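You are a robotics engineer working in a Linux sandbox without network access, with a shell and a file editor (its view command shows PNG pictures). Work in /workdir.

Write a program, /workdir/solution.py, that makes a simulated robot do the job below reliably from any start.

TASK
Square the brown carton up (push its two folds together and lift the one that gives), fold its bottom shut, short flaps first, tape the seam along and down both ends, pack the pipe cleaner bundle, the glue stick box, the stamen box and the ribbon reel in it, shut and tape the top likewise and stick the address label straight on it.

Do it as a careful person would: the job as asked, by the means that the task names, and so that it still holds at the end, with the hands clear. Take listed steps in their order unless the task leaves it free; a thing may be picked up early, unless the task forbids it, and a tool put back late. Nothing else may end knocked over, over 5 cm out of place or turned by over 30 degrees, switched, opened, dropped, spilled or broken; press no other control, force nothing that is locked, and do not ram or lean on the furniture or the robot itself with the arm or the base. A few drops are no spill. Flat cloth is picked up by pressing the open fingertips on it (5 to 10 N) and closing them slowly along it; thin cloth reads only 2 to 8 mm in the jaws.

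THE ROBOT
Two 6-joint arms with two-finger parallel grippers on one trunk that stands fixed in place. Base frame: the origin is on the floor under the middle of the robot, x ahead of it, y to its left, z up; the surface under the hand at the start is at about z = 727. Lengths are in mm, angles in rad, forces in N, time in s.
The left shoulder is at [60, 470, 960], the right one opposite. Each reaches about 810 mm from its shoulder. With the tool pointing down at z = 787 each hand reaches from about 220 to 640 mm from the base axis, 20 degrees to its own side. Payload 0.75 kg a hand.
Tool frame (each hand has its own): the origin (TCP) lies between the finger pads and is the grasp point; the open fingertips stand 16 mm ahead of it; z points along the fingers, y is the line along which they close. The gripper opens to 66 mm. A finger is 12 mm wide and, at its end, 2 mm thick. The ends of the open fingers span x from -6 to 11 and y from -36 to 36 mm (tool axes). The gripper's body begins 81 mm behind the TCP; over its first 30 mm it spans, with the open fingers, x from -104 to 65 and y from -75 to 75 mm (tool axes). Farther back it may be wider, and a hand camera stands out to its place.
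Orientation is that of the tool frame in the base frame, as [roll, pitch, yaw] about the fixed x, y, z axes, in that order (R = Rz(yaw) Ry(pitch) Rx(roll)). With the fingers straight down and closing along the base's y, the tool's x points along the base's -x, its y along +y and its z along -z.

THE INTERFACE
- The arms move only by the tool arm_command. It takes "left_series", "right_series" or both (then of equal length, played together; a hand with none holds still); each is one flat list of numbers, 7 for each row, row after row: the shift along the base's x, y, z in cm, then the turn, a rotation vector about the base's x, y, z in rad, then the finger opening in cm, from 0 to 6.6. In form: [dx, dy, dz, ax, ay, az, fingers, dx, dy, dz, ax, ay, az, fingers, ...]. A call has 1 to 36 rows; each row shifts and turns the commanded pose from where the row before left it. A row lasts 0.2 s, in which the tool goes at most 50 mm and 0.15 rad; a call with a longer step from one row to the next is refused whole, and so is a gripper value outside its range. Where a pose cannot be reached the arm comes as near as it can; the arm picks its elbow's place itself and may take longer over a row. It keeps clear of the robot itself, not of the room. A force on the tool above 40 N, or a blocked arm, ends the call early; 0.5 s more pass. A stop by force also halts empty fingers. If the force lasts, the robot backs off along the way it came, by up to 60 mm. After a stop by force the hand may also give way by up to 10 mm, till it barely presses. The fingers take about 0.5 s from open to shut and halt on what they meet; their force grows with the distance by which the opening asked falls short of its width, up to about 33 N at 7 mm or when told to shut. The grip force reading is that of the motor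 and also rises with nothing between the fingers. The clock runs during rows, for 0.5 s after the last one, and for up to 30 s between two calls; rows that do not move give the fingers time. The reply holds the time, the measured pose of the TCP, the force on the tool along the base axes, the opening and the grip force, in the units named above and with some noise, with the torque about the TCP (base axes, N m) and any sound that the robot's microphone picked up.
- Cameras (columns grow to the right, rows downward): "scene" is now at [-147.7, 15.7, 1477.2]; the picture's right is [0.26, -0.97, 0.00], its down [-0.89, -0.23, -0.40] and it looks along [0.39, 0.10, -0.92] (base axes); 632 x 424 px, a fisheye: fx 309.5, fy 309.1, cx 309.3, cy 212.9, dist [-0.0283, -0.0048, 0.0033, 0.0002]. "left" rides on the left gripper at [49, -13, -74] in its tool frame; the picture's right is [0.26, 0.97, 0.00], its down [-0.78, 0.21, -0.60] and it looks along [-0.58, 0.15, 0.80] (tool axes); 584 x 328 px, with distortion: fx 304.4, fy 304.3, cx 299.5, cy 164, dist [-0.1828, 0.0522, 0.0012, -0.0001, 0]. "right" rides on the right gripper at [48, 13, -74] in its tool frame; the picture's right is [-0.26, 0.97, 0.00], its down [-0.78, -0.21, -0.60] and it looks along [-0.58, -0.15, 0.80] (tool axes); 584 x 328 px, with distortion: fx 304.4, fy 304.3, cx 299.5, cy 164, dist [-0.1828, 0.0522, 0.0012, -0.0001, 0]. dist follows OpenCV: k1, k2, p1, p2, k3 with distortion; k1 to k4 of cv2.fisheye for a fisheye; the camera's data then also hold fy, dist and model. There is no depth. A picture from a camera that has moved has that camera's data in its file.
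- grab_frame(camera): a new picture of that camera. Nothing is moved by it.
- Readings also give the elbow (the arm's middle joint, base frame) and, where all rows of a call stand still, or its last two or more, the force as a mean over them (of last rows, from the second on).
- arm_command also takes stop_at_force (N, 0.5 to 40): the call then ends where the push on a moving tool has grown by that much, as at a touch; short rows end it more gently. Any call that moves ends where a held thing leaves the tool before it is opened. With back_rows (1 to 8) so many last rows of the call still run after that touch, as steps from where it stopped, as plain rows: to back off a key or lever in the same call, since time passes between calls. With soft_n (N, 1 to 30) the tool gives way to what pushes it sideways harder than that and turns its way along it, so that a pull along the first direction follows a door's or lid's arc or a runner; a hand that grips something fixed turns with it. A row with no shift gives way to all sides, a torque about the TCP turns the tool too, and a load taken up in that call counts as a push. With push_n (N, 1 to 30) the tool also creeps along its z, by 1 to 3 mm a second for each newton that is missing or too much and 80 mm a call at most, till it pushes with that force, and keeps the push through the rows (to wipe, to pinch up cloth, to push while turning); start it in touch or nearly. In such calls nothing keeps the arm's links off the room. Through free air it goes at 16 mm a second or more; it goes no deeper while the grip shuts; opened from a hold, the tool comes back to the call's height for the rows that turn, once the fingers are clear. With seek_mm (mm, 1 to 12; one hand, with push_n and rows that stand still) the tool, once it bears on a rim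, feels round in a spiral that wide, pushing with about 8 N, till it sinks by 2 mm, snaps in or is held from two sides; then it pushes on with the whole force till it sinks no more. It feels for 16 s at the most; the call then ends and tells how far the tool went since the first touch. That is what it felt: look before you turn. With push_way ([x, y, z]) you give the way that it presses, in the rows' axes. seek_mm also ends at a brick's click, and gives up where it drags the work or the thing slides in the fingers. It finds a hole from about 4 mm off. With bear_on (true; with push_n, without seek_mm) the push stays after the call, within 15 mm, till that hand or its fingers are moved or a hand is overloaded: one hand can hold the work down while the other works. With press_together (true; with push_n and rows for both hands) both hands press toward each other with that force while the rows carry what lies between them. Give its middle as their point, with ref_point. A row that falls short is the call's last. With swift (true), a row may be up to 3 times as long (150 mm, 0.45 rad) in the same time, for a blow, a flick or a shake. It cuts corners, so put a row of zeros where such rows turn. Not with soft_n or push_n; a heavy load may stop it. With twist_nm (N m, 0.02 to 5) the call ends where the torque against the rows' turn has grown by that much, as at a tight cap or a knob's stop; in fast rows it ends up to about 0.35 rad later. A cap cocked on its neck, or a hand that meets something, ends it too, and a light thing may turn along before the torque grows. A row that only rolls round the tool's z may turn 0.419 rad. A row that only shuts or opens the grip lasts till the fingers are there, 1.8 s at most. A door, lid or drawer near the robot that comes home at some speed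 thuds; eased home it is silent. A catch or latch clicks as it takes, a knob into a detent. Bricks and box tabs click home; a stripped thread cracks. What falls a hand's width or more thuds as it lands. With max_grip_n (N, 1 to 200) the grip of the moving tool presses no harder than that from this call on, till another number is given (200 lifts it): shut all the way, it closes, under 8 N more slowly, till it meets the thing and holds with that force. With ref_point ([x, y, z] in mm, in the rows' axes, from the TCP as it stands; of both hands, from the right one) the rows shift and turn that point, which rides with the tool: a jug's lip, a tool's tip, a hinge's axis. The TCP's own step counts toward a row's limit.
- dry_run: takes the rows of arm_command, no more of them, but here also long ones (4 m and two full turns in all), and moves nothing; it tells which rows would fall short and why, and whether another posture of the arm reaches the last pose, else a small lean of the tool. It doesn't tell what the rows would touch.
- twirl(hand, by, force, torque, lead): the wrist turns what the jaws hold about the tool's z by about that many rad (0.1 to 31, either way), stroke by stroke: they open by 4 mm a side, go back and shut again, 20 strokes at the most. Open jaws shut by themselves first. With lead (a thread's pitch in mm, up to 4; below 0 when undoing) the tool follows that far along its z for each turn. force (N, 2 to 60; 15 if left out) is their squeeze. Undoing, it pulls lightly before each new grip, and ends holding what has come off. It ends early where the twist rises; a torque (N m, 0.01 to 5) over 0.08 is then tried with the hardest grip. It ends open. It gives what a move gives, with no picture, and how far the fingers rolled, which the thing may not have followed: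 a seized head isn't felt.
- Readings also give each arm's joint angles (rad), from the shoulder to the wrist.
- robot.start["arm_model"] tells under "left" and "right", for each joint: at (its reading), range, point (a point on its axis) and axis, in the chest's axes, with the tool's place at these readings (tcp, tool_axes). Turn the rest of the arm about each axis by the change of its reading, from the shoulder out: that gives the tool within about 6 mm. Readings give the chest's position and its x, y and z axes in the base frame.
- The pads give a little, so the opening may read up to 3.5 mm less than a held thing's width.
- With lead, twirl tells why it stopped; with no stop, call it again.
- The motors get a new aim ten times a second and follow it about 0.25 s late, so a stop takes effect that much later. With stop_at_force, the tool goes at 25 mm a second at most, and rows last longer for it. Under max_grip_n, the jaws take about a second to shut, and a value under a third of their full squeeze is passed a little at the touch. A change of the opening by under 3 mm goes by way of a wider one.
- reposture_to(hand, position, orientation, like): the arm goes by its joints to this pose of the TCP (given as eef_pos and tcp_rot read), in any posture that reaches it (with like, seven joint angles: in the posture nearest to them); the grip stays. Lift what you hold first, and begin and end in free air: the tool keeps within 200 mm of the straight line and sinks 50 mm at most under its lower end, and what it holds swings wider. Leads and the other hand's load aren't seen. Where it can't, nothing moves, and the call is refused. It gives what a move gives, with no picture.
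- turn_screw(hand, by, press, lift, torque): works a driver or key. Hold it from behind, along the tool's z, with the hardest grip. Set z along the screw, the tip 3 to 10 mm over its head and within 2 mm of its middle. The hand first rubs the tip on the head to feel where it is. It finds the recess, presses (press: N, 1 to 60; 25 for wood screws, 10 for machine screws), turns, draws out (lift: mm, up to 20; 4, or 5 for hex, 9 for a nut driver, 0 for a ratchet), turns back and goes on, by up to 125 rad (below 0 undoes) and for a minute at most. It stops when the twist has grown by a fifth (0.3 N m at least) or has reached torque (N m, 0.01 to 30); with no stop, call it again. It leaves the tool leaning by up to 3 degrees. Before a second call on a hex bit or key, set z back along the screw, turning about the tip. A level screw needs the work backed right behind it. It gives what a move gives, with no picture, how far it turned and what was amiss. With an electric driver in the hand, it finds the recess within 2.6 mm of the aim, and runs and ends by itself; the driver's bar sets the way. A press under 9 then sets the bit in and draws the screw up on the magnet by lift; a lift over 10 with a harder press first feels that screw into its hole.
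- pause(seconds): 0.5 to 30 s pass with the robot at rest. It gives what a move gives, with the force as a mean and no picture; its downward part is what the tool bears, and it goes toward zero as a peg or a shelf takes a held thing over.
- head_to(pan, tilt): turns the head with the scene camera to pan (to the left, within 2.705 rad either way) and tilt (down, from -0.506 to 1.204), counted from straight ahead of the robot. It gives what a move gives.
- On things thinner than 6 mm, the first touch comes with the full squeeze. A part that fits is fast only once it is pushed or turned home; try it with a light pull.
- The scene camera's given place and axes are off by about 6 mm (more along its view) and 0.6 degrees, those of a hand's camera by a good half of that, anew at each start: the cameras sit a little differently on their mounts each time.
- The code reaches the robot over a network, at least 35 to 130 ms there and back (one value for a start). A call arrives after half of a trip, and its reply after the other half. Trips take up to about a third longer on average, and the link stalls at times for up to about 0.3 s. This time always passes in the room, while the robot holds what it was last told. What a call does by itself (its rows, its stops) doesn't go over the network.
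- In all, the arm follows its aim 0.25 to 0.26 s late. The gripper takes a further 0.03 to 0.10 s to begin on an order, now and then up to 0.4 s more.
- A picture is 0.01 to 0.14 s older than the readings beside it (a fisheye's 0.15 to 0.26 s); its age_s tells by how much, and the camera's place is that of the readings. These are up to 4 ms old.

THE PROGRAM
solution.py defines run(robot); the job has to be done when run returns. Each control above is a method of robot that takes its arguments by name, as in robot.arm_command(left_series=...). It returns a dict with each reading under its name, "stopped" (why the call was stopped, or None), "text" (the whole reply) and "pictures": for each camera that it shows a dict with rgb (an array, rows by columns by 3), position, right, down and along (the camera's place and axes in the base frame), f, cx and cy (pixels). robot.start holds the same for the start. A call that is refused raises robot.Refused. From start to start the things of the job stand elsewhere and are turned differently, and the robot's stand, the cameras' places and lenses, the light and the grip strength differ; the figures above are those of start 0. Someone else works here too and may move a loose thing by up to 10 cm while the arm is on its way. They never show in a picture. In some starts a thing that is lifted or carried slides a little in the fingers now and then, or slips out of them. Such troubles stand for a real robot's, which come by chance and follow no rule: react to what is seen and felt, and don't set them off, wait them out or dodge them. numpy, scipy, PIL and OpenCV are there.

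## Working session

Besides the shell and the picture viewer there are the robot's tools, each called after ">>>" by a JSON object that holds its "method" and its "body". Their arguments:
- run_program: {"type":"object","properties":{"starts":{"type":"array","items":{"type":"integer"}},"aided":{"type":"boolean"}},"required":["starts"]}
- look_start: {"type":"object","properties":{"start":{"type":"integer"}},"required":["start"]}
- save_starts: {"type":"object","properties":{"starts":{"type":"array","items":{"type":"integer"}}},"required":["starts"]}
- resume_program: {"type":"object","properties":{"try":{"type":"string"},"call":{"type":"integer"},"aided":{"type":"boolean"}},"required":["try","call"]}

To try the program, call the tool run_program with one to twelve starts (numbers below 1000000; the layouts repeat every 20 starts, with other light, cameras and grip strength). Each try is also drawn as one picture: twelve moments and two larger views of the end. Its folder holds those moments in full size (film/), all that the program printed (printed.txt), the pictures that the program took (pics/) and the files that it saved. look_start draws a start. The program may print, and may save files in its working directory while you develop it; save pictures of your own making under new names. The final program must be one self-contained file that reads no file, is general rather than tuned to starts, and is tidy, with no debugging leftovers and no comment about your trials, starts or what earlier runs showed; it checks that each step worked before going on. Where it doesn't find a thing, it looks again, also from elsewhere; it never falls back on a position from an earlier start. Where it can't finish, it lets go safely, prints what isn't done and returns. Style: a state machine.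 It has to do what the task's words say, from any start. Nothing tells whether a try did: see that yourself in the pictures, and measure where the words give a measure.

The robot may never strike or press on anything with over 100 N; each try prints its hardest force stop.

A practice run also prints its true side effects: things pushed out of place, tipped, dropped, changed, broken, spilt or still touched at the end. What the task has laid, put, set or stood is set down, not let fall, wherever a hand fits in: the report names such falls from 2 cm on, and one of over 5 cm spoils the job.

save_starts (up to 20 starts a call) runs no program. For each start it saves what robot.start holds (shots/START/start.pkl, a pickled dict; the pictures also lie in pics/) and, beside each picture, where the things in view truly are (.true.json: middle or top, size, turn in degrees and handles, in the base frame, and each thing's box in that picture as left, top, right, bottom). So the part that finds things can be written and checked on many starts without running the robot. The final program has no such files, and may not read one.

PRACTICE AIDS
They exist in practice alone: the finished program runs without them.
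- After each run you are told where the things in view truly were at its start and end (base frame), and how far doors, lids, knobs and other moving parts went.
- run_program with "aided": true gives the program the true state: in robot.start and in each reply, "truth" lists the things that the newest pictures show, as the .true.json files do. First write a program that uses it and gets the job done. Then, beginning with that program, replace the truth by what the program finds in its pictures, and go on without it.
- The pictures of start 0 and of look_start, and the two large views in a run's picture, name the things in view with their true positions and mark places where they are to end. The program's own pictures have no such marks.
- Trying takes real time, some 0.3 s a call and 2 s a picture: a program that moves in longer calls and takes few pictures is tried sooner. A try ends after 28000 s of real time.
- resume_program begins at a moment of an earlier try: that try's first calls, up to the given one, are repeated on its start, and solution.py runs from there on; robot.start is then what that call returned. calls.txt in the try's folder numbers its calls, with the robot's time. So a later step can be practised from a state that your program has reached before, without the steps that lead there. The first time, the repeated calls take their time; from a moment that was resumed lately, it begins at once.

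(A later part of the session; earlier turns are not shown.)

>>> {"method": "run_program", "body": {"starts": [0,1,2,3,4,6,7,8,10,11,14,15], "aided": true}}

```text
start 0: the program ran to its end; ended at 637 s after 299 calls; force stops 1, the hardest at 41 N; side effects: none; picture: runs/054_start0/film.png
truly, at the start (base frame, mm): pipe cleaner bundle middle [330.0, -2.0, 737.0], turned 11.0 degrees; brown carton inside top [340.0, -203.0, 805.0], turned -123.0 degrees; glue stick box middle [234.0, 61.0, 734.0], turned 0.0 degrees; stamen box middle [258.0, 133.0, 739.0], turned -83.0 degrees; ribbon reel middle [342.0, 101.0, 737.0], turned -41.0 degrees; address label middle [465.0, 23.0, 800.0], turned -96.0 degrees; brown carton left wall middle [394.0, -201.0, 735.0], turned to 2.0 degrees (shut 90.0, open 0.0); brown carton left top flap middle [465.0, -247.0, 735.0], turned to 0.0 degrees (shut 90.0, open 0.0); brown carton left bottom flap middle [322.0, -156.0, 735.0], turned to 0.0 degrees (shut 90.0, open 0.0); brown carton front top flap middle [452.0, -275.0, 729.0], turned to 0.0 degrees (shut 90.0, open 0.0); brown carton front bottom flap middle [303.0, -179.0, 729.0], turned to 0.0 degrees (shut 90.0, open 0.0); brown carton back wall middle [297.0, -353.0, 738.0], turned to 178.0 degrees (shut 90.0, open 0.0); brown carton back top flap middle [372.0, -401.0, 738.0], turned to 0.0 degrees (shut 90.0, open 0.0); brown carton back bottom flap middle [222.0, -305.0, 738.0], turned to 0.0 degrees (shut 90.0, open 0.0); label feeder middle [503.0, 19.0, 762.0], turned -96.0 degrees; carton leaflet middle [689.0, -287.0, 858.0], turned -92.0 degrees
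truly, at the end (base frame, mm): brown carton middle [302.0, -256.0, 853.0], turned -46.0 degrees; pipe cleaner bundle middle [330.0, -2.0, 737.0], turned 11.0 degrees; brown carton inside top [357.0, -202.0, 898.0], turned -46.0 degrees; glue stick box middle [234.0, 61.0, 734.0], turned 0.0 degrees; stamen box middle [258.0, 133.0, 739.0], turned -83.0 degrees; ribbon reel middle [342.0, 101.0, 737.0], turned -41.0 degrees; address label middle [465.0, 23.0, 800.0], turned -96.0 degrees; brown carton left bottom flap middle [309.0, -153.0, 902.0], turned to 87.4 degrees (shut 90.0, open 0.0); brown carton back bottom flap middle [391.0, -171.0, 927.0], turned to 52.8 degrees (shut 90.0, open 0.0); brown carton front bottom flap middle [323.0, -235.0, 927.0], turned to 52.9 degrees (shut 90.0, open 0.0); brown carton right bottom flap middle [405.0, -252.0, 902.0], turned to 87.4 degrees (shut 90.0, open 0.0); brown carton left wall middle [283.0, -126.0, 853.0], turned to 89.6 degrees (shut 90.0, open 0.0); brown carton right wall middle [432.0, -279.0, 853.0], turned to 89.6 degrees (shut 90.0, open 0.0); brown carton back wall middle [412.0, -149.0, 853.0], turned to 90.4 degrees (shut 90.0, open 0.0); blue tape gun middle [385.0, -607.0, 754.0], turned 6.0 degrees; label feeder middle [503.0, 19.0, 762.0], turned -96.0 degrees
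truly, parts that move: brown carton left wall turns from 90 (shut) to 0 (open) degrees: 2 at the start, 2 to 135 on the way, 89.6 at the end; brown carton left top flap turns from 90 (shut) to 0 (open) degrees: 0 at the start, 0 to 0 on the way, 0 at the end; brown carton left bottom flap turns from 90 (shut) to 0 (open) degrees: 0 at the start, 0 to 130.4 on the way, 87.4 at the end; brown carton front top flap turns from 90 (shut) to 0 (open) degrees: 0 at the start, -0.7 to 2.9 on the way, 2.3 at the end; brown carton front bottom flap turns from 90 (shut) to 0 (open) degrees: 0 at the start, -0.1 to 90.3 on the way, 52.9 at the end; brown carton back wall turns from 90 (shut) to 0 (open) degrees: 178 at the start, 45 to 178 on the way, 90.4 at the end; brown carton back top flap turns from 90 (shut) to 0 (open) degrees: 0 at the start, -1.7 to 3.1 on the way, 1.4 at the end; brown carton back bottom flap turns from 90 (shut) to 0 (open) degrees: 0 at the start, -0.9 to 90.3 on the way, 52.8 at the end

start 1: the program ran to its end; ended at 762 s after 359 calls; force stops 0; side effects: none; picture: runs/054_start1/film.png
truly, at the start (base frame, mm): brown carton middle [507.0, -274.0, 729.0], turned -110.0 degrees; pipe cleaner bundle middle [333.0, -119.0, 739.0], turned 82.0 degrees; brown carton inside top [465.0, -259.0, 805.0], turned -110.0 degrees; glue stick box middle [422.0, 11.0, 734.0], turned -7.0 degrees; stamen box middle [305.0, 27.0, 739.0], turned -109.0 degrees; ribbon reel middle [455.0, -67.0, 737.0], turned -19.0 degrees; address label middle [559.0, 26.0, 800.0], turned -68.0 degrees; brown carton back bottom flap middle [373.0, -385.0, 738.0], turned to 0.0 degrees (shut 90.0, open 0.0); brown carton back wall middle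 [456.0, -415.0, 738.0], turned to 178.0 degrees (shut 90.0, open 0.0); brown carton front bottom flap middle [423.0, -244.0, 729.0], turned to 0.0 degrees (shut 90.0, open 0.0); brown carton left bottom flap middle [437.0, -217.0, 735.0], turned to 0.0 degrees (shut 90.0, open 0.0); brown carton left wall middle [517.0, -246.0, 735.0], turned to 2.0 degrees (shut 90.0, open 0.0); brown carton back top flap middle [540.0, -445.0, 738.0], turned to 0.0 degrees (shut 90.0, open 0.0); brown carton front top flap middle [591.0, -304.0, 729.0], turned to 0.0 degrees (shut 90.0, open 0.0); brown carton left top flap middle [597.0, -274.0, 735.0], turned to 0.0 degrees (shut 90.0, open 0.0); label feeder middle [594.0, 40.0, 762.0], turned -68.0 degrees
truly, at the end (base frame, mm): brown carton middle [307.0, -246.0, 853.0], turned -48.0 degrees; pipe cleaner bundle middle [402.0, 83.0, 737.0], turned 1.0 degrees; brown carton inside top [365.0, -194.0, 898.0], turned -48.0 degrees; glue stick box middle [422.0, 11.0, 734.0], turned -7.0 degrees; stamen box middle [305.0, 27.0, 739.0], turned -109.0 degrees; ribbon reel middle [295.0, -47.0, 737.0], turned -6.0 degrees; brown carton left bottom flap middle [319.0, -143.0, 902.0], turned to 87.3 degrees (shut 90.0, open 0.0); brown carton back bottom flap middle [400.0, -164.0, 927.0], turned to 52.8 degrees (shut 90.0, open 0.0); brown carton front bottom flap middle [330.0, -225.0, 927.0], turned to 52.8 degrees (shut 90.0, open 0.0); blue tape gun middle [474.0, -660.0, 754.0], turned 12.0 degrees; brown carton left wall middle [294.0, -115.0, 853.0], turned to 89.7 degrees (shut 90.0, open 0.0); brown carton back wall middle [422.0, -144.0, 853.0], turned to 90.3 degrees (shut 90.0, open 0.0); brown carton right bottom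 flap middle [411.0, -246.0, 902.0], turned to 87.3 degrees (shut 90.0, open 0.0); brown carton left top flap middle [294.0, -115.0, 769.0], turned to 0.0 degrees (shut 90.0, open 0.0); brown carton right wall middle [436.0, -274.0, 853.0], turned to 89.7 degrees (shut 90.0, open 0.0); brown carton front top flap middle [307.0, -246.0, 765.0], turned to 0.1 degrees (shut 90.0, open 0.0)
truly, parts that move: brown carton back bottom flap turns from 90 (shut) to 0 (open) degrees: 0 at the start, -1.1 to 90.3 on the way, 52.8 at the end; brown carton back wall turns from 90 (shut) to 0 (open) degrees: 178 at the start, 45 to 178 on the way, 90.3 at the end; brown carton front bottom flap turns from 90 (shut) to 0 (open) degrees: 0 at the start, -1.7 to 90.3 on the way, 52.8 at the end; brown carton left bottom flap turns from 90 (shut) to 0 (open) degrees: 0 at the start, 0 to 129.8 on the way, 87.3 at the end; brown carton left wall turns from 90 (shut) to 0 (open) degrees: 2 at the start, 2 to 135 on the way, 89.7 at the end; brown carton back top flap turns from 90 (shut) to 0 (open) degrees: 0 at the start, 0 to 3.8 on the way, 1.4 at the end; brown carton front top flap turns from 90 (shut) to 0 (open) degrees: 0 at the start, 0 to 1.6 on the way, 0.1 at the end; brown carton left top flap turns from 90 (shut) to 0 (open) degrees: 0 at the start, 0 to 0 on the way, 0 at the end

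start 2: the program ran to its end; ended at 844 s after 383 calls; force stops 0; side effects: none; picture: runs/054_start2/film.png
truly, at the start (base frame, mm): brown carton middle [412.0, -217.0, 729.0], turned -116.0 degrees; pipe cleaner bundle middle [299.0, -30.0, 737.0], turned -2.0 degrees; brown carton inside top [372.0, -197.0, 805.0], turned -116.0 degrees; glue stick box middle [226.0, 39.0, 734.0], turned 4.0 degrees; stamen box middle [236.0, -129.0, 741.0], turned 90.0 degrees; ribbon reel middle [265.0, 121.0, 737.0], turned -143.0 degrees; address label middle [478.0, 71.0, 800.0], turned -79.0 degrees; brown carton back wall middle [346.0, -352.0, 738.0], turned to 178.0 degrees (shut 90.0, open 0.0); brown carton left wall middle [425.0, -190.0, 735.0], turned to 2.0 degrees (shut 90.0, open 0.0); brown carton front top flap middle [492.0, -256.0, 729.0], turned to 0.0 degrees (shut 90.0, open 0.0); brown carton back top flap middle [426.0, -391.0, 738.0], turned to 0.0 degrees (shut 90.0, open 0.0); brown carton left top flap middle [501.0, -227.0, 735.0], turned to 0.0 degrees (shut 90.0, open 0.0); brown carton front bottom flap middle [332.0, -178.0, 729.0], turned to 0.0 degrees (shut 90.0, open 0.0); brown carton left bottom flap middle [349.0, -153.0, 735.0], turned to 0.0 degrees (shut 90.0, open 0.0); brown carton back bottom flap middle [266.0, -312.0, 738.0], turned to 0.0 degrees (shut 90.0, open 0.0); label feeder middle [516.0, 78.0, 762.0], turned -79.0 degrees
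truly, at the end (base frame, mm): brown carton middle [312.0, -249.0, 853.0], turned -46.0 degrees; pipe cleaner bundle middle [539.0, 191.0, 737.0], turned 0.0 degrees; brown carton inside top [367.0, -195.0, 898.0], turned -46.0 degrees; glue stick box middle [226.0, 39.0, 734.0], turned 4.0 degrees; stamen box middle [296.0, -515.0, 739.0], turned 0.0 degrees; ribbon reel middle [265.0, 121.0, 737.0], turned -143.0 degrees; address label middle [478.0, 71.0, 800.0], turned -79.0 degrees; brown carton left bottom flap middle [319.0, -147.0, 902.0], turned to 87.6 degrees (shut 90.0, open 0.0); brown carton back bottom flap middle [401.0, -164.0, 927.0], turned to 52.9 degrees (shut 90.0, open 0.0); brown carton front bottom flap middle [334.0, -228.0, 927.0], turned to 52.9 degrees (shut 90.0, open 0.0); blue tape gun middle [386.0, -600.0, 754.0], turned 8.0 degrees; brown carton left wall middle [293.0, -119.0, 853.0], turned to 89.3 degrees (shut 90.0, open 0.0); brown carton back wall middle [423.0, -143.0, 853.0], turned to 90.7 degrees (shut 90.0, open 0.0); brown carton right bottom flap middle [416.0, -245.0, 902.0], turned to 87.6 degrees (shut 90.0, open 0.0); brown carton left top flap middle [294.0, -120.0, 769.0], turned to 1.1 degrees (shut 90.0, open 0.0); brown carton right wall middle [442.0, -273.0, 853.0], turned to 89.3 degrees (shut 90.0, open 0.0)
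truly, parts that move: brown carton back wall turns from 90 (shut) to 0 (open) degrees: 178 at the start, 45 to 178 on the way, 90.7 at the end; brown carton left wall turns from 90 (shut) to 0 (open) degrees: 2 at the start, 2 to 135 on the way, 89.3 at the end; brown carton front top flap turns from 90 (shut) to 0 (open) degrees: 0 at the start, 0 to 2.6 on the way, 2.5 at the end; brown carton back top flap turns from 90 (shut) to 0 (open) degrees: 0 at the start, -1.5 to 3.8 on the way, -0.4 at the end; brown carton left top flap turns from 90 (shut) to 0 (open) degrees: 0 at the start, 0 to 3.1 on the way, 1.1 at the end; brown carton front bottom flap turns from 90 (shut) to 0 (open) degrees: 0 at the start, 0 to 90.3 on the way, 52.9 at the end; brown carton left bottom flap turns from 90 (shut) to 0 (open) degrees: 0 at the start, 0 to 130.1 on the way, 87.6 at the end; brown carton back bottom flap turns from 90 (shut) to 0 (open) degrees: 0 at the start, -1 to 90.3 on the way, 52.9 at the end

start 3: the program ran to its end; ended at 685 s after 327 calls; force stops 0; side effects: none; picture: runs/054_start3/film.png
truly, at the start (base frame, mm): brown carton middle [453.0, -197.0, 729.0], turned -94.0 degrees; pipe cleaner bundle middle [411.0, 34.0, 737.0], turned -2.0 degrees; brown carton inside top [408.0, -194.0, 805.0], turned -94.0 degrees; glue stick box middle [355.0, 89.0, 734.0], turned 0.0 degrees; stamen box middle [351.0, 151.0, 739.0], turned -8.0 degrees; ribbon reel middle [456.0, 103.0, 737.0], turned 170.0 degrees; address label middle [557.0, 93.0, 800.0], turned -92.0 degrees; brown carton left bottom flap middle [370.0, -161.0, 735.0], turned to 0.0 degrees (shut 90.0, open 0.0); brown carton front bottom flap middle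 [364.0, -191.0, 729.0], turned to 0.0 degrees (shut 90.0, open 0.0); brown carton left wall middle [454.0, -167.0, 735.0], turned to 2.0 degrees (shut 90.0, open 0.0); brown carton back bottom flap middle [355.0, -341.0, 738.0], turned to 0.0 degrees (shut 90.0, open 0.0); brown carton back wall middle [443.0, -346.0, 738.0], turned to 178.0 degrees (shut 90.0, open 0.0); brown carton left top flap middle [539.0, -172.0, 735.0], turned to 0.0 degrees (shut 90.0, open 0.0); brown carton front top flap middle [541.0, -202.0, 729.0], turned to 0.0 degrees (shut 90.0, open 0.0); brown carton back top flap middle [532.0, -352.0, 738.0], turned to 0.0 degrees (shut 90.0, open 0.0); label feeder middle [595.0, 92.0, 762.0], turned -92.0 degrees
truly, at the end (base frame, mm): brown carton middle [305.0, -251.0, 853.0], turned -47.0 degrees; pipe cleaner bundle middle [411.0, 34.0, 737.0], turned -2.0 degrees; brown carton inside top [361.0, -198.0, 898.0], turned -47.0 degrees; glue stick box middle [355.0, 89.0, 734.0], turned 0.0 degrees; stamen box middle [351.0, 151.0, 739.0], turned -8.0 degrees; ribbon reel middle [456.0, 103.0, 737.0], turned 170.0 degrees; brown carton left bottom flap middle [315.0, -148.0, 902.0], turned to 87.5 degrees (shut 90.0, open 0.0); brown carton back bottom flap middle [396.0, -167.0, 927.0], turned to 52.8 degrees (shut 90.0, open 0.0); brown carton front bottom flap middle [327.0, -230.0, 927.0], turned to 52.9 degrees (shut 90.0, open 0.0); blue tape gun middle [449.0, -545.0, 754.0], turned 11.0 degrees; brown carton left wall middle [289.0, -120.0, 853.0], turned to 89.5 degrees (shut 90.0, open 0.0); brown carton back wall middle [418.0, -146.0, 853.0], turned to 90.5 degrees (shut 90.0, open 0.0); brown carton right bottom flap middle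 [409.0, -248.0, 902.0], turned to 87.5 degrees (shut 90.0, open 0.0); brown carton left top flap middle [289.0, -120.0, 769.0], turned to 0.0 degrees (shut 90.0, open 0.0); brown carton right wall middle [435.0, -276.0, 853.0], turned to 89.5 degrees (shut 90.0, open 0.0); brown carton front top flap middle [305.0, -250.0, 765.0], turned to 0.3 degrees (shut 90.0, open 0.0)
truly, parts that move: brown carton left bottom flap turns from 90 (shut) to 0 (open) degrees: 0 at the start, 0 to 129.8 on the way, 87.5 at the end; brown carton front bottom flap turns from 90 (shut) to 0 (open) degrees: 0 at the start, -0.6 to 90.3 on the way, 52.9 at the end; brown carton left wall turns from 90 (shut) to 0 (open) degrees: 2 at the start, 2 to 135 on the way, 89.5 at the end; brown carton back bottom flap turns from 90 (shut) to 0 (open) degrees: 0 at the start, -0.9 to 90.3 on the way, 52.8 at the end; brown carton back wall turns from 90 (shut) to 0 (open) degrees: 178 at the start, 45 to 178 on the way, 90.5 at the end; brown carton left top flap turns from 90 (shut) to 0 (open) degrees: 0 at the start, 0 to 0 on the way, 0 at the end; brown carton front top flap turns from 90 (shut) to 0 (open) degrees: 0 at the start, 0 to 2.7 on the way, 0.3 at the end; brown carton back top flap turns from 90 (shut) to 0 (open) degrees: 0 at the start, -0.9 to 4.4 on the way, -0.8 at the end

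start 4: the program ran to its end; ended at 1255 s after 567 calls; force stops 0; side effects: none; picture: runs/054_start4/film.png
truly, at the start (base frame, mm): brown carton middle [430.0, -104.0, 729.0], turned -73.0 degrees; pipe cleaner bundle middle [432.0, 141.0, 737.0], turned 11.0 degrees; brown carton inside top [387.0, -117.0, 805.0], turned -73.0 degrees; glue stick box middle [475.0, 232.0, 734.0], turned 160.0 degrees; stamen box middle [318.0, 282.0, 739.0], turned 150.0 degrees; ribbon reel middle [311.0, 202.0, 737.0], turned 91.0 degrees; address label middle [590.0, 221.0, 800.0], turned -87.0 degrees; brown carton left bottom flap middle [339.0, -100.0, 735.0], turned to 0.0 degrees (shut 90.0, open 0.0); brown carton front bottom flap middle [345.0, -130.0, 729.0], turned to 0.0 degrees (shut 90.0, open 0.0); brown carton left wall middle [421.0, -75.0, 735.0], turned to 2.0 degrees (shut 90.0, open 0.0); brown carton back bottom flap middle [389.0, -273.0, 738.0], turned to 0.0 degrees (shut 90.0, open 0.0); label feeder middle [628.0, 223.0, 762.0], turned -87.0 degrees; brown carton left top flap middle [502.0, -50.0, 735.0], turned to 0.0 degrees (shut 90.0, open 0.0); brown carton back wall middle [474.0, -247.0, 738.0], turned to 178.0 degrees (shut 90.0, open 0.0); brown carton front top flap middle [514.0, -77.0, 729.0], turned to 0.0 degrees (shut 90.0, open 0.0); hamper tray middle [416.0, 490.0, 740.0], turned -90.0 degrees
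truly, at the end (base frame, mm): brown carton middle [413.0, -107.0, 779.0], turned -46.0 degrees; address label middle [378.0, -131.0, 832.0], turned -135.0 degrees; hamper tray middle [416.0, 490.0, 740.0], turned -90.0 degrees; blue tape gun middle [431.0, -463.0, 754.0], turned 11.0 degrees; brown carton back top flap middle [330.0, -187.0, 830.0], turned to 90.0 degrees (shut 90.0, open 0.0); brown carton back wall middle [303.0, -214.0, 779.0], turned to 90.1 degrees (shut 90.0, open 0.0)
truly, parts that move: brown carton left bottom flap turns from 90 (shut) to 0 (open) degrees: 0 at the start, 0 to 129.5 on the way, 89.7 at the end; brown carton front bottom flap turns from 90 (shut) to 0 (open) degrees: 0 at the start, 0 to 90.3 on the way, 89.9 at the end; brown carton left wall turns from 90 (shut) to 0 (open) degrees: 2 at the start, 2 to 135 on the way, 89.9 at the end; brown carton back bottom flap turns from 90 (shut) to 0 (open) degrees: 0 at the start, -2.3 to 90.3 on the way, 90 at the end; brown carton left top flap turns from 90 (shut) to 0 (open) degrees: 0 at the start, 0 to 129.8 on the way, 90 at the end; brown carton back wall turns from 90 (shut) to 0 (open) degrees: 178 at the start, 45 to 178 on the way, 90.1 at the end; brown carton front top flap turns from 90 (shut) to 0 (open) degrees: 0 at the start, -96.3 to 90.3 on the way, 90.3 at the end; brown carton back top flap turns from 90 (shut) to 0 (open) degrees: 0 at the start, -97 to 90.3 on the way, 90 at the end

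start 6: the program ran to its end; ended at 693 s after 338 calls; force stops 0; side effects: none; picture: runs/054_start6/film.png
truly, at the start (base frame, mm): brown carton middle [446.0, -249.0, 729.0], turned -96.0 degrees; pipe cleaner bundle middle [337.0, -72.0, 737.0], turned -166.0 degrees; brown carton inside top [402.0, -244.0, 805.0], turned -96.0 degrees; glue stick box middle [398.0, 50.0, 734.0], turned -78.0 degrees; stamen box middle [310.0, 91.0, 739.0], turned -92.0 degrees; ribbon reel middle [302.0, 16.0, 737.0], turned 155.0 degrees; address label middle [468.0, 52.0, 800.0], turned -90.0 degrees; brown carton front bottom flap middle [358.0, -239.0, 729.0], turned to 0.0 degrees (shut 90.0, open 0.0); brown carton back bottom flap middle [341.0, -388.0, 738.0], turned to 0.0 degrees (shut 90.0, open 0.0); brown carton left bottom flap middle [365.0, -210.0, 735.0], turned to 0.0 degrees (shut 90.0, open 0.0); brown carton back wall middle [429.0, -398.0, 738.0], turned to 178.0 degrees (shut 90.0, open 0.0); brown carton left wall middle [449.0, -219.0, 735.0], turned to 2.0 degrees (shut 90.0, open 0.0); label feeder middle [506.0, 52.0, 762.0], turned -90.0 degrees; brown carton front top flap middle [534.0, -259.0, 729.0], turned to 0.0 degrees (shut 90.0, open 0.0); brown carton left top flap middle [534.0, -229.0, 735.0], turned to 0.0 degrees (shut 90.0, open 0.0); brown carton back top flap middle [517.0, -408.0, 738.0], turned to 0.0 degrees (shut 90.0, open 0.0)
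truly, at the end (base frame, mm): brown carton middle [311.0, -253.0, 853.0], turned -45.0 degrees; pipe cleaner bundle middle [539.0, 155.0, 737.0], turned 179.0 degrees; brown carton inside top [366.0, -199.0, 898.0], turned -45.0 degrees; glue stick box middle [398.0, 50.0, 734.0], turned -78.0 degrees; stamen box middle [310.0, 91.0, 739.0], turned -92.0 degrees; ribbon reel middle [302.0, 16.0, 737.0], turned 155.0 degrees; address label middle [468.0, 52.0, 800.0], turned -90.0 degrees; brown carton left bottom flap middle [319.0, -153.0, 901.0], turned to 88.7 degrees (shut 90.0, open 0.0); brown carton back bottom flap middle [403.0, -171.0, 927.0], turned to 53.1 degrees (shut 90.0, open 0.0); brown carton front bottom flap middle [333.0, -231.0, 927.0], turned to 53.1 degrees (shut 90.0, open 0.0); blue tape gun middle [379.0, -659.0, 754.0], turned 10.0 degrees; brown carton left wall middle [293.0, -125.0, 853.0], turned to 87.6 degrees (shut 90.0, open 0.0); brown carton back wall middle [425.0, -149.0, 853.0], turned to 92.4 degrees (shut 90.0, open 0.0); brown carton right bottom flap middle [417.0, -249.0, 901.0], turned to 88.7 degrees (shut 90.0, open 0.0); brown carton left top flap middle [293.0, -125.0, 769.0], turned to 0.0 degrees (shut 90.0, open 0.0); brown carton right wall middle [443.0, -277.0, 853.0], turned to 87.6 degrees (shut 90.0, open 0.0)
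truly, parts that move: brown carton front bottom flap turns from 90 (shut) to 0 (open) degrees: 0 at the start, 0 to 90.3 on the way, 53.1 at the end; brown carton back bottom flap turns from 90 (shut) to 0 (open) degrees: 0 at the start, -1 to 90.3 on the way, 53.1 at the end; brown carton left bottom flap turns from 90 (shut) to 0 (open) degrees: 0 at the start, 0 to 130.5 on the way, 88.7 at the end; brown carton back wall turns from 90 (shut) to 0 (open) degrees: 178 at the start, 45 to 178 on the way, 92.4 at the end; brown carton left wall turns from 90 (shut) to 0 (open) degrees: 2 at the start, 2 to 135 on the way, 87.6 at the end; brown carton front top flap turns from 90 (shut) to 0 (open) degrees: 0 at the start, -0.1 to 2.1 on the way, 1.9 at the end; brown carton left top flap turns from 90 (shut) to 0 (open) degrees: 0 at the start, 0 to 0 on the way, 0 at the end; brown carton back top flap turns from 90 (shut) to 0 (open) degrees: 0 at the start, 0 to 4.7 on the way, 1.6 at the end

start 7: the program ran to its end; ended at 696 s after 338 calls; force stops 0; side effects: none; picture: runs/054_start7/film.png
truly, at the start (base frame, mm): brown carton middle [388.0, -304.0, 729.0], turned -78.0 degrees; pipe cleaner bundle middle [313.0, -68.0, 737.0], turned -3.0 degrees; brown carton inside top [345.0, -313.0, 805.0], turned -78.0 degrees; glue stick box middle [304.0, -11.0, 734.0], turned -1.0 degrees; stamen box middle [291.0, 66.0, 739.0], turned -165.0 degrees; ribbon reel middle [386.0, 75.0, 737.0], turned 41.0 degrees; address label middle [513.0, -22.0, 800.0], turned -87.0 degrees; brown carton back wall middle [418.0, -451.0, 738.0], turned to 178.0 degrees (shut 90.0, open 0.0); label feeder middle [551.0, -20.0, 762.0], turned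 -87.0 degrees; brown carton back bottom flap middle [331.0, -469.0, 738.0], turned to 0.0 degrees (shut 90.0, open 0.0); brown carton back top flap middle [505.0, -433.0, 738.0], turned to 0.0 degrees (shut 90.0, open 0.0); brown carton left wall middle [382.0, -275.0, 735.0], turned to 2.0 degrees (shut 90.0, open 0.0); brown carton front bottom flap middle [301.0, -322.0, 729.0], turned to 0.0 degrees (shut 90.0, open 0.0); brown carton left bottom flap middle [299.0, -292.0, 735.0], turned to 0.0 degrees (shut 90.0, open 0.0); brown carton front top flap middle [475.0, -286.0, 729.0], turned to 0.0 degrees (shut 90.0, open 0.0); brown carton left top flap middle [466.0, -258.0, 735.0], turned to 0.0 degrees (shut 90.0, open 0.0)
truly, at the end (base frame, mm): brown carton middle [309.0, -252.0, 853.0], turned -47.0 degrees; pipe cleaner bundle middle [509.0, 87.0, 737.0], turned 0.0 degrees; brown carton inside top [365.0, -200.0, 898.0], turned -47.0 degrees; glue stick box middle [304.0, -11.0, 734.0], turned -1.0 degrees; stamen box middle [291.0, 66.0, 739.0], turned -165.0 degrees; ribbon reel middle [386.0, 75.0, 737.0], turned 41.0 degrees; address label middle [513.0, -22.0, 800.0], turned -87.0 degrees; brown carton left bottom flap middle [319.0, -150.0, 902.0], turned to 87.4 degrees (shut 90.0, open 0.0); brown carton back bottom flap middle [400.0, -169.0, 927.0], turned to 52.8 degrees (shut 90.0, open 0.0); brown carton front bottom flap middle [331.0, -231.0, 927.0], turned to 52.9 degrees (shut 90.0, open 0.0); blue tape gun middle [452.0, -656.0, 754.0], turned 11.0 degrees; brown carton left wall middle [293.0, -122.0, 853.0], turned to 89.6 degrees (shut 90.0, open 0.0); brown carton back wall middle [422.0, -148.0, 853.0], turned to 90.4 degrees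 (shut 90.0, open 0.0); brown carton right bottom flap middle [412.0, -250.0, 902.0], turned to 87.4 degrees (shut 90.0, open 0.0); brown carton left top flap middle [293.0, -122.0, 769.0], turned to 0.0 degrees (shut 90.0, open 0.0); brown carton right wall middle [438.0, -278.0, 853.0], turned to 89.6 degrees (shut 90.0, open 0.0)
truly, parts that move: brown carton back wall turns from 90 (shut) to 0 (open) degrees: 178 at the start, 45 to 178 on the way, 90.4 at the end; brown carton back bottom flap turns from 90 (shut) to 0 (open) degrees: 0 at the start, -0.8 to 90.3 on the way, 52.8 at the end; brown carton back top flap turns from 90 (shut) to 0 (open) degrees: 0 at the start, -2.1 to 4.1 on the way, 0.8 at the end; brown carton left wall turns from 90 (shut) to 0 (open) degrees: 2 at the start, 2 to 135 on the way, 89.6 at the end; brown carton front bottom flap turns from 90 (shut) to 0 (open) degrees: 0 at the start, -0.5 to 90.3 on the way, 52.9 at the end; brown carton left bottom flap turns from 90 (shut) to 0 (open) degrees: 0 at the start, 0 to 129.9 on the way, 87.4 at the end; brown carton front top flap turns from 90 (shut) to 0 (open) degrees: 0 at the start, 0 to 3.7 on the way, 3.1 at the end; brown carton left top flap turns from 90 (shut) to 0 (open) degrees: 0 at the start, 0 to 0 on the way, 0 at the end

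start 8: the program ran to its end; ended at 955 s after 394 calls; force stops 0; side effects: none; picture: runs/054_start8/film.png
truly, at the start (base frame, mm): brown carton middle [428.0, -108.0, 729.0], turned -66.0 degrees; pipe cleaner bundle middle [423.0, 69.0, 737.0], turned -170.0 degrees; brown carton inside top [387.0, -126.0, 805.0], turned -66.0 degrees; glue stick box middle [407.0, 143.0, 734.0], turned -10.0 degrees; stamen box middle [332.0, 241.0, 739.0], turned 152.0 degrees; ribbon reel middle [498.0, 227.0, 737.0], turned -73.0 degrees; address label middle [583.0, 149.0, 800.0], turned -75.0 degrees; brown carton front bottom flap middle [347.0, -145.0, 729.0], turned to 0.0 degrees (shut 90.0, open 0.0); brown carton left bottom flap middle [338.0, -116.0, 735.0], turned to 0.0 degrees (shut 90.0, open 0.0); brown carton back bottom flap middle [409.0, -281.0, 738.0], turned to 0.0 degrees (shut 90.0, open 0.0); brown carton left wall middle [415.0, -81.0, 735.0], turned to 2.0 degrees (shut 90.0, open 0.0); brown carton back wall middle [490.0, -245.0, 738.0], turned to 178.0 degrees (shut 90.0, open 0.0); brown carton left top flap middle [493.0, -46.0, 735.0], turned to 0.0 degrees (shut 90.0, open 0.0); brown carton front top flap middle [509.0, -71.0, 729.0], turned to 0.0 degrees (shut 90.0, open 0.0); brown carton back top flap middle [571.0, -208.0, 738.0], turned to 0.0 degrees (shut 90.0, open 0.0); label feeder middle [619.0, 158.0, 762.0], turned -75.0 degrees
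truly, at the end (base frame, mm): brown carton middle [445.0, -145.0, 779.0], turned -86.0 degrees; pipe cleaner bundle middle [374.0, -206.0, 747.0], turned 3.0 degrees; brown carton inside top [368.0, -151.0, 735.0], turned -86.0 degrees; glue stick box middle [404.0, 149.0, 734.0], turned -5.0 degrees; stamen box middle [332.0, 241.0, 739.0], turned 152.0 degrees; ribbon reel middle [498.0, 227.0, 737.0], turned -73.0 degrees; address label middle [583.0, 149.0, 800.0], turned -75.0 degrees; brown carton left top flap middle [361.0, -44.0, 864.0], turned to -0.1 degrees (shut 90.0, open 0.0); brown carton left wall middle [361.0, -44.0, 779.0], turned to 90.0 degrees (shut 90.0, open 0.0); label feeder middle [619.0, 158.0, 762.0], turned -75.0 degrees; brown carton left bottom flap middle [363.0, -82.0, 733.0], turned to 89.8 degrees (shut 90.0, open 0.0); brown carton front top flap middle [474.0, -143.0, 855.0], turned to -49.0 degrees (shut 90.0, open 0.0); hamper tray middle [416.0, 440.0, 740.0], turned -90.0 degrees; brown carton back top flap middle [263.0, -158.0, 855.0], turned to -48.4 degrees (shut 90.0, open 0.0); brown carton front bottom flap middle [407.0, -148.0, 729.0], turned to 90.1 degrees (shut 90.0, open 0.0); brown carton back wall middle [292.0, -156.0, 779.0], turned to 90.0 degrees (shut 90.0, open 0.0)
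truly, parts that move: brown carton front bottom flap turns from 90 (shut) to 0 (open) degrees: 0 at the start, 0 to 90.3 on the way, 90.1 at the end; brown carton left bottom flap turns from 90 (shut) to 0 (open) degrees: 0 at the start, 0 to 129.8 on the way, 89.8 at the end; brown carton back bottom flap turns from 90 (shut) to 0 (open) degrees: 0 at the start, -0.9 to 90.3 on the way, 90 at the end; brown carton left wall turns from 90 (shut) to 0 (open) degrees: 2 at the start, 2 to 135 on the way, 90 at the end; brown carton back wall turns from 90 (shut) to 0 (open) degrees: 178 at the start, 45 to 178 on the way, 90 at the end; brown carton left top flap turns from 90 (shut) to 0 (open) degrees: 0 at the start, -0.1 to 0 on the way, -0.1 at the end; brown carton front top flap turns from 90 (shut) to 0 (open) degrees: 0 at the start, -98.2 to 2.8 on the way, -49 at the end; brown carton back top flap turns from 90 (shut) to 0 (open) degrees: 0 at the start, -98 to 3.1 on the way, -48.4 at the end

start 10: the program ran to its end; ended at 822 s after 392 calls; force stops 1, the hardest at 40 N; side effects: none; picture: runs/054_start10/film.png
truly, at the start (base frame, mm): brown carton middle [474.0, -203.0, 729.0], turned -97.0 degrees; pipe cleaner bundle middle [334.0, -23.0, 737.0], turned 5.0 degrees; brown carton inside top [430.0, -197.0, 805.0], turned -97.0 degrees; glue stick box middle [326.0, 56.0, 734.0], turned -25.0 degrees; stamen box middle [293.0, 146.0, 739.0], turned -111.0 degrees; ribbon reel middle [385.0, 138.0, 737.0], turned -90.0 degrees; address label middle [456.0, 47.0, 800.0], turned -91.0 degrees; label feeder middle [494.0, 46.0, 762.0], turned -91.0 degrees; brown carton left bottom flap middle [393.0, -162.0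, 735.0], turned to 0.0 degrees (shut 90.0, open 0.0); brown carton front bottom flap middle [386.0, -191.0, 729.0], turned to 0.0 degrees (shut 90.0, open 0.0); hamper tray middle [366.0, 340.0, 740.0], turned -90.0 degrees; brown carton left wall middle [478.0, -173.0, 735.0], turned to 2.0 degrees (shut 90.0, open 0.0); brown carton back bottom flap middle [366.0, -340.0, 738.0], turned to 0.0 degrees (shut 90.0, open 0.0); brown carton back wall middle [454.0, -351.0, 738.0], turned to 178.0 degrees (shut 90.0, open 0.0); brown carton left top flap middle [562.0, -184.0, 735.0], turned to 0.0 degrees (shut 90.0, open 0.0); brown carton front top flap middle [562.0, -214.0, 729.0], turned to 0.0 degrees (shut 90.0, open 0.0)
truly, at the end (base frame, mm): brown carton middle [418.0, -212.0, 779.0], turned -89.0 degrees; pipe cleaner bundle middle [331.0, -24.0, 737.0], turned 1.0 degrees; brown carton inside top [342.0, -214.0, 735.0], turned -89.0 degrees; glue stick box middle [326.0, 56.0, 734.0], turned -25.0 degrees; stamen box middle [293.0, 146.0, 739.0], turned -111.0 degrees; ribbon reel middle [385.0, 138.0, 737.0], turned -90.0 degrees; address label middle [456.0, 47.0, 800.0], turned -91.0 degrees; brown carton left wall middle [340.0, -107.0, 779.0], turned to 89.8 degrees (shut 90.0, open 0.0); brown carton left top flap middle [340.0, -106.0, 864.0], turned to -0.7 degrees (shut 90.0, open 0.0); brown carton left bottom flap middle [341.0, -145.0, 732.0], turned to 89.8 degrees (shut 90.0, open 0.0); label feeder middle [494.0, 46.0, 762.0], turned -91.0 degrees; brown carton back wall middle [265.0, -215.0, 779.0], turned to 90.2 degrees (shut 90.0, open 0.0); brown carton back bottom flap middle [303.0, -214.0, 729.0], turned to 90.0 degrees (shut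 90.0, open 0.0); brown carton front bottom flap middle [380.0, -213.0, 729.0], turned to 90.1 degrees (shut 90.0, open 0.0); brown carton back top flap middle [236.0, -215.0, 856.0], turned to -48.0 degrees (shut 90.0, open 0.0); brown carton front top flap middle [447.0, -212.0, 855.0], turned to -49.4 degrees (shut 90.0, open 0.0)
truly, parts that move: brown carton left bottom flap turns from 90 (shut) to 0 (open) degrees: 0 at the start, 0 to 130 on the way, 89.8 at the end; brown carton front bottom flap turns from 90 (shut) to 0 (open) degrees: 0 at the start, -0.3 to 90.3 on the way, 90.1 at the end; brown carton left wall turns from 90 (shut) to 0 (open) degrees: 2 at the start, 2 to 135 on the way, 89.8 at the end; brown carton back bottom flap turns from 90 (shut) to 0 (open) degrees: 0 at the start, -0.8 to 90.3 on the way, 90 at the end; brown carton back wall turns from 90 (shut) to 0 (open) degrees: 178 at the start, 45 to 178 on the way, 90.2 at the end; brown carton left top flap turns from 90 (shut) to 0 (open) degrees: 0 at the start, -0.7 to 0 on the way, -0.7 at the end; brown carton front top flap turns from 90 (shut) to 0 (open) degrees: 0 at the start, -99.9 to 3.4 on the way, -49.4 at the end; brown carton back top flap turns from 90 (shut) to 0 (open) degrees: 0 at the start, -97.1 to 3.5 on the way, -48 at the end

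start 11: the program ran to its end; ended at 573 s after 235 calls; force stops 0; side effects: none; picture: runs/054_start11/film.png
truly, at the start (base frame, mm): brown carton middle [421.0, -89.0, 729.0], turned -68.0 degrees; pipe cleaner bundle middle [367.0, 139.0, 737.0], turned 1.0 degrees; brown carton inside top [380.0, -106.0, 805.0], turned -68.0 degrees; glue stick box middle [387.0, 199.0, 734.0], turned -2.0 degrees; stamen box middle [298.0, 289.0, 739.0], turned -7.0 degrees; ribbon reel middle [407.0, 283.0, 737.0], turned 26.0 degrees; address label middle [481.0, 233.0, 800.0], turned -93.0 degrees; label feeder middle [519.0, 231.0, 762.0], turned -93.0 degrees; brown carton left bottom flap middle [331.0, -93.0, 735.0], turned to 0.0 degrees (shut 90.0, open 0.0); hamper tray middle [416.0, 490.0, 740.0], turned -90.0 degrees; brown carton front bottom flap middle [339.0, -122.0, 729.0], turned to 0.0 degrees (shut 90.0, open 0.0); brown carton left wall middle [410.0, -61.0, 735.0], turned to 2.0 degrees (shut 90.0, open 0.0); brown carton left top flap middle [488.0, -29.0, 735.0], turned to 0.0 degrees (shut 90.0, open 0.0); brown carton front top flap middle [503.0, -56.0, 729.0], turned to 0.0 degrees (shut 90.0, open 0.0); blue face cloth middle [639.0, 532.0, 740.0], its own corners [[697.0, 576.0, 726.0], [661.0, 630.0, 727.0], [600.0, 437.0, 726.0], [710.0, 489.0, 727.0]], 33% lying open; brown carton back bottom flap middle [395.0, -261.0, 738.0], turned to 0.0 degrees (shut 90.0, open 0.0)
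truly, at the end (base frame, mm): brown carton middle [305.0, -205.0, 853.0], turned -46.0 degrees; pipe cleaner bundle middle [367.0, 139.0, 737.0], turned 1.0 degrees; glue stick box middle [387.0, 199.0, 734.0], turned -2.0 degrees; stamen box middle [298.0, 289.0, 739.0], turned -7.0 degrees; ribbon reel middle [407.0, 283.0, 737.0], turned 26.0 degrees; address label middle [481.0, 233.0, 800.0], turned -93.0 degrees; blue tape gun middle [466.0, -452.0, 754.0], turned 10.0 degrees; brown carton right top flap middle [434.0, -227.0, 769.0], turned to 0.0 degrees (shut 90.0, open 0.0); brown carton front top flap middle [305.0, -205.0, 765.0], turned to -0.1 degrees (shut 90.0, open 0.0); brown carton right bottom flap middle [408.0, -200.0, 902.0], turned to 86.8 degrees (shut 90.0, open 0.0); brown carton front bottom flap middle [325.0, -185.0, 930.0], turned to 48.3 degrees (shut 90.0, open 0.0); brown carton back top flap middle [414.0, -98.0, 765.0], turned to 1.2 degrees (shut 90.0, open 0.0); brown carton back wall middle [414.0, -97.0, 853.0], turned to 90.1 degrees (shut 90.0, open 0.0); brown carton back bottom flap middle [394.0, -117.0, 930.0], turned to 48.2 degrees (shut 90.0, open 0.0); brown carton left bottom flap middle [311.0, -102.0, 902.0], turned to 86.8 degrees (shut 90.0, open 0.0); hamper tray middle [416.0, 490.0, 740.0], turned -90.0 degrees
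truly, parts that move: brown carton left bottom flap turns from 90 (shut) to 0 (open) degrees: 0 at the start, 0 to 129.8 on the way, 86.8 at the end; brown carton front bottom flap turns from 90 (shut) to 0 (open) degrees: 0 at the start, 0 to 90.3 on the way, 48.3 at the end; brown carton left wall turns from 90 (shut) to 0 (open) degrees: 2 at the start, 2 to 135 on the way, 89.9 at the end; brown carton left top flap turns from 90 (shut) to 0 (open) degrees: 0 at the start, 0 to 0 on the way, 0 at the end; brown carton front top flap turns from 90 (shut) to 0 (open) degrees: 0 at the start, -0.2 to 0.6 on the way, -0.1 at the end; brown carton back bottom flap turns from 90 (shut) to 0 (open) degrees: 0 at the start, -0.5 to 90.2 on the way, 48.2 at the end; brown carton back wall turns from 90 (shut) to 0 (open) degrees: 178 at the start, 45 to 178 on the way, 90.1 at the end; brown carton back top flap turns from 90 (shut) to 0 (open) degrees: 0 at the start, 0 to 3.7 on the way, 1.2 at the end

start 14: the program ran to its end; ended at 1297 s after 605 calls; force stops 1, the hardest at 40 N; side effects: none; picture: runs/054_start14/film.png
truly, at the start (base frame, mm): brown carton middle [350.0, -259.0, 729.0], turned -100.0 degrees; pipe cleaner bundle middle [394.0, -78.0, 739.0], turned -151.0 degrees; brown carton inside top [306.0, -251.0, 805.0], turned -100.0 degrees; glue stick box middle [341.0, 17.0, 734.0], turned -175.0 degrees; stamen box middle [272.0, 90.0, 739.0], turned 11.0 degrees; ribbon reel middle [442.0, 15.0, 737.0], turned -94.0 degrees; address label middle [554.0, 23.0, 800.0], turned -114.0 degrees; brown carton back top flap middle [411.0, -422.0, 738.0], turned to 0.0 degrees (shut 90.0, open 0.0); brown carton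 back wall middle [323.0, -406.0, 738.0], turned to 178.0 degrees (shut 90.0, open 0.0); brown carton front top flap middle [437.0, -274.0, 729.0], turned to 0.0 degrees (shut 90.0, open 0.0); brown carton left top flap middle [438.0, -244.0, 735.0], turned to 0.0 degrees (shut 90.0, open 0.0); brown carton left wall middle [355.0, -229.0, 735.0], turned to 2.0 degrees (shut 90.0, open 0.0); brown carton back bottom flap middle [236.0, -391.0, 738.0], turned to 0.0 degrees (shut 90.0, open 0.0); brown carton front bottom flap middle [262.0, -243.0, 729.0], turned to 0.0 degrees (shut 90.0, open 0.0); brown carton left bottom flap middle [271.0, -214.0, 735.0], turned to 0.0 degrees (shut 90.0, open 0.0); label feeder middle [589.0, 8.0, 762.0], turned -114.0 degrees
truly, at the end (base frame, mm): brown carton middle [417.0, -146.0, 779.0], turned -44.0 degrees; address label middle [554.0, 23.0, 800.0], turned -114.0 degrees; brown carton right top flap middle [414.0, -249.0, 826.0], turned to 90.0 degrees (shut 90.0, open 0.0); brown carton right wall middle [441.0, -275.0, 779.0], turned to 89.9 degrees (shut 90.0, open 0.0); brown carton back top flap middle [337.0, -229.0, 830.0], turned to 90.1 degrees (shut 90.0, open 0.0); brown carton back wall middle [311.0, -257.0, 779.0], turned to 90.1 degrees (shut 90.0, open 0.0); brown carton front top flap middle [391.0, -173.0, 830.0], turned to 90.3 degrees (shut 90.0, open 0.0); blue tape gun middle [459.0, -654.0, 754.0], turned 12.0 degrees; brown carton left top flap middle [314.0, -154.0, 826.0], turned to 90.0 degrees (shut 90.0, open 0.0); brown carton left wall middle [287.0, -128.0, 779.0], turned to 89.9 degrees (shut 90.0, open 0.0); carton leaflet middle [764.0, -374.0, 858.0], turned -95.0 degrees; hamper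 tray middle [366.0, 290.0, 740.0], turned -90.0 degrees; label feeder middle [589.0, 8.0, 762.0], turned -114.0 degrees
truly, parts that move: brown carton back top flap turns from 90 (shut) to 0 (open) degrees: 0 at the start, -96.4 to 90.3 on the way, 90.1 at the end; brown carton back wall turns from 90 (shut) to 0 (open) degrees: 178 at the start, 45 to 178 on the way, 90.1 at the end; brown carton front top flap turns from 90 (shut) to 0 (open) degrees: 0 at the start, -99.4 to 90.3 on the way, 90.3 at the end; brown carton left top flap turns from 90 (shut) to 0 (open) degrees: 0 at the start, 0 to 129.4 on the way, 90 at the end; brown carton left wall turns from 90 (shut) to 0 (open) degrees: 2 at the start, 2 to 135 on the way, 89.9 at the end; brown carton back bottom flap turns from 90 (shut) to 0 (open) degrees: 0 at the start, -1.2 to 90.3 on the way, 89.9 at the end; brown carton front bottom flap turns from 90 (shut) to 0 (open) degrees: 0 at the start, 0 to 90.3 on the way, 89.9 at the end; brown carton left bottom flap turns from 90 (shut) to 0 (open) degrees: 0 at the start, 0 to 129.4 on the way, 89.7 at the end

start 15: the program ran to its end; ended at 632 s after 278 calls; force stops 0; side effects: none; picture: runs/054_start15/film.png
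truly, at the start (base frame, mm): brown carton middle [367.0, -201.0, 729.0], turned -79.0 degrees; pipe cleaner bundle middle [287.0, 31.0, 737.0], turned -5.0 degrees; brown carton inside top [324.0, -209.0, 805.0], turned -79.0 degrees; glue stick box middle [394.0, 100.0, 734.0], turned 8.0 degrees; stamen box middle [279.0, 183.0, 739.0], turned -82.0 degrees; ribbon reel middle [289.0, 109.0, 737.0], turned -78.0 degrees; address label middle [530.0, 61.0, 800.0], turned -89.0 degrees; brown carton back wall middle [395.0, -349.0, 738.0], turned to 178.0 degrees (shut 90.0, open 0.0); brown carton back top flap middle [482.0, -332.0, 738.0], turned to 0.0 degrees (shut 90.0, open 0.0); brown carton front top flap middle [455.0, -185.0, 729.0], turned to 0.0 degrees (shut 90.0, open 0.0); brown carton left top flap middle [445.0, -156.0, 735.0], turned to 0.0 degrees (shut 90.0, open 0.0); brown carton left wall middle [362.0, -172.0, 735.0], turned to 2.0 degrees (shut 90.0, open 0.0); brown carton back bottom flap middle [308.0, -365.0, 738.0], turned to 0.0 degrees (shut 90.0, open 0.0); brown carton front bottom flap middle [280.0, -218.0, 729.0], turned to 0.0 degrees (shut 90.0, open 0.0); brown carton left bottom flap middle [278.0, -187.0, 735.0], turned to 0.0 degrees (shut 90.0, open 0.0); carton leaflet middle [750.0, -246.0, 858.0], turned -81.0 degrees
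truly, at the end (base frame, mm): brown carton middle [380.0, -216.0, 779.0], turned -96.0 degrees; pipe cleaner bundle middle [287.0, 31.0, 737.0], turned -5.0 degrees; glue stick box middle [394.0, 100.0, 734.0], turned 8.0 degrees; stamen box middle [279.0, 183.0, 739.0], turned -82.0 degrees; ribbon reel middle [289.0, 109.0, 737.0], turned -78.0 degrees; address label middle [530.0, 61.0, 800.0], turned -89.0 degrees; brown carton right top flap middle [293.0, -314.0, 864.0], turned to 0.1 degrees (shut 90.0, open 0.0); brown carton right wall middle [293.0, -314.0, 779.0], turned to 90.0 degrees (shut 90.0, open 0.0); hamper tray middle [366.0, 390.0, 740.0], turned -90.0 degrees; brown carton back top flap middle [218.0, -199.0, 867.0], turned to -14.1 degrees (shut 90.0, open 0.0); blue tape gun middle [431.0, -562.0, 754.0], turned 8.0 degrees; brown carton right bottom flap middle [297.0, -276.0, 733.0], turned to 89.7 degrees (shut 90.0, open 0.0); brown carton front top flap middle [413.0, -219.0, 849.0], turned to -59.6 degrees (shut 90.0, open 0.0); brown carton back wall middle [227.0, -200.0, 780.0], turned to 90.0 degrees (shut 90.0, open 0.0)
truly, parts that move: brown carton back wall turns from 90 (shut) to 0 (open) degrees: 178 at the start, 45 to 178 on the way, 90 at the end; brown carton back top flap turns from 90 (shut) to 0 (open) degrees: 0 at the start, -30.7 to 4.1 on the way, -14.1 at the end; brown carton front top flap turns from 90 (shut) to 0 (open) degrees: 0 at the start, -102.6 to 3.6 on the way, -59.6 at the end; brown carton left top flap turns from 90 (shut) to 0 (open) degrees: 0 at the start, -7 to 1.3 on the way, 1.3 at the end; brown carton left wall turns from 90 (shut) to 0 (open) degrees: 2 at the start, 2 to 135 on the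 way, 90 at the end; brown carton back bottom flap turns from 90 (shut) to 0 (open) degrees: 0 at the start, -2.2 to 90.3 on the way, 90 at the end; brown carton front bottom flap turns from 90 (shut) to 0 (open) degrees: 0 at the start, -0.3 to 90.3 on the way, 90 at the end; brown carton left bottom flap turns from 90 (shut) to 0 (open) degrees: 0 at the start, 0 to 130.1 on the way, 89.7 at the end
```

```bash
cd /workdir/dev; ./fl 054 110 5 | uniq -f2
```

```text
-- 054_start0
#38 83s make_room: stopped in row 3 (right hand): the force on the tool passed its limit at 41 N (the readings
#208 458s tape: the tape does not stick to the carton's end
#223 495s check_tape: the tape does not cover the seam
#279 592s tape: the tape does not stick to the carton's end
#294 630s check_tape: the tape does not cover the seam
-- 054_start1
#209 484s tape: the tape does not stick to the carton's end
#224 520s check_tape: the tape does not cover the seam
#279 612s tape: the tape does not stick to the carton's end
#294 648s check_tape: the tape does not cover the seam
#349 739s tape: the tape does not stick to the carton's end
-- 054_start10
#175 382s tape: the tape does not stick to the carton's end
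#190 418s check_tape: the tape does not cover the seam
#245 512s tape: the tape does not stick to the carton's end
#260 548s check_tape: the tape does not cover the seam
#382 805s pack: stopped in row 8 (right hand): the force on the tool passed its limit at 40 N (the readings ar
-- 054_start11
#105 242s check_standing: the carton does not look as it should
#191 475s fetch_gun: the tape gun is out of reach
-- 054_start14
#52 107s make_room: stopped in row 3 (right hand): the force on the tool passed its limit at 40 N (the reading
#204 435s tape: the tape does not stick to the carton's end
#219 471s check_tape: the tape does not cover the seam
-- 054_start15
#229 538s spread_flaps: an arm fell short of a pose
#236 551s spread_flaps: a hand did not get to where it was sent
#247 573s spread_flaps: an arm fell short of a pose
-- 054_start2
#231 547s tape: the tape does not stick to the carton's end
#246 584s check_tape: the tape does not cover the seam
#302 683s tape: the tape does not stick to the carton's end
#317 720s check_tape: the tape does not cover the seam
#373 819s tape: the tape does not stick to the carton's end
-- 054_start3
#179 398s tape: the tape does not stick to the carton's end
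#194 435s check_tape: the tape does not cover the seam
#249 531s tape: the tape does not stick to the carton's end
#263 566s check_tape: the tape does not cover the seam
#317 661s tape: the tape does not stick to the carton's end
-- 054_start4
#87 200s check_standing: the carton does not look as it should
#339 770s pack: the stamen box is no longer where it was
#567 1255s The job is done.
-- 054_start6
#188 414s tape: the tape does not stick to the carton's end
#203 450s check_tape: the tape does not cover the seam
#258 542s tape: the tape does not stick to the carton's end
#273 578s check_tape: the tape does not cover the seam
#328 670s tape: the tape does not stick to the carton's end
-- 054_start7
#188 413s tape: the tape does not stick to the carton's end
#203 448s check_tape: the tape does not cover the seam
#258 542s tape: the tape does not stick to the carton's end
#273 578s check_tape: the tape does not cover the seam
#328 672s tape: the tape does not stick to the carton's end
-- 054_start8
#41 84s square: a finger slipped past its fold
#94 263s check_standing: the carton does not look as it should
#242 626s check_tape: the tape does not cover the seam
#303 760s   TEXT [] stopped in row 23 (right hand): the held thing left the tool; the commanded pose is now th
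#305 763s return_gun: stopped in row 23 (right hand): the held thing left the tool; the commanded pose is now 
```

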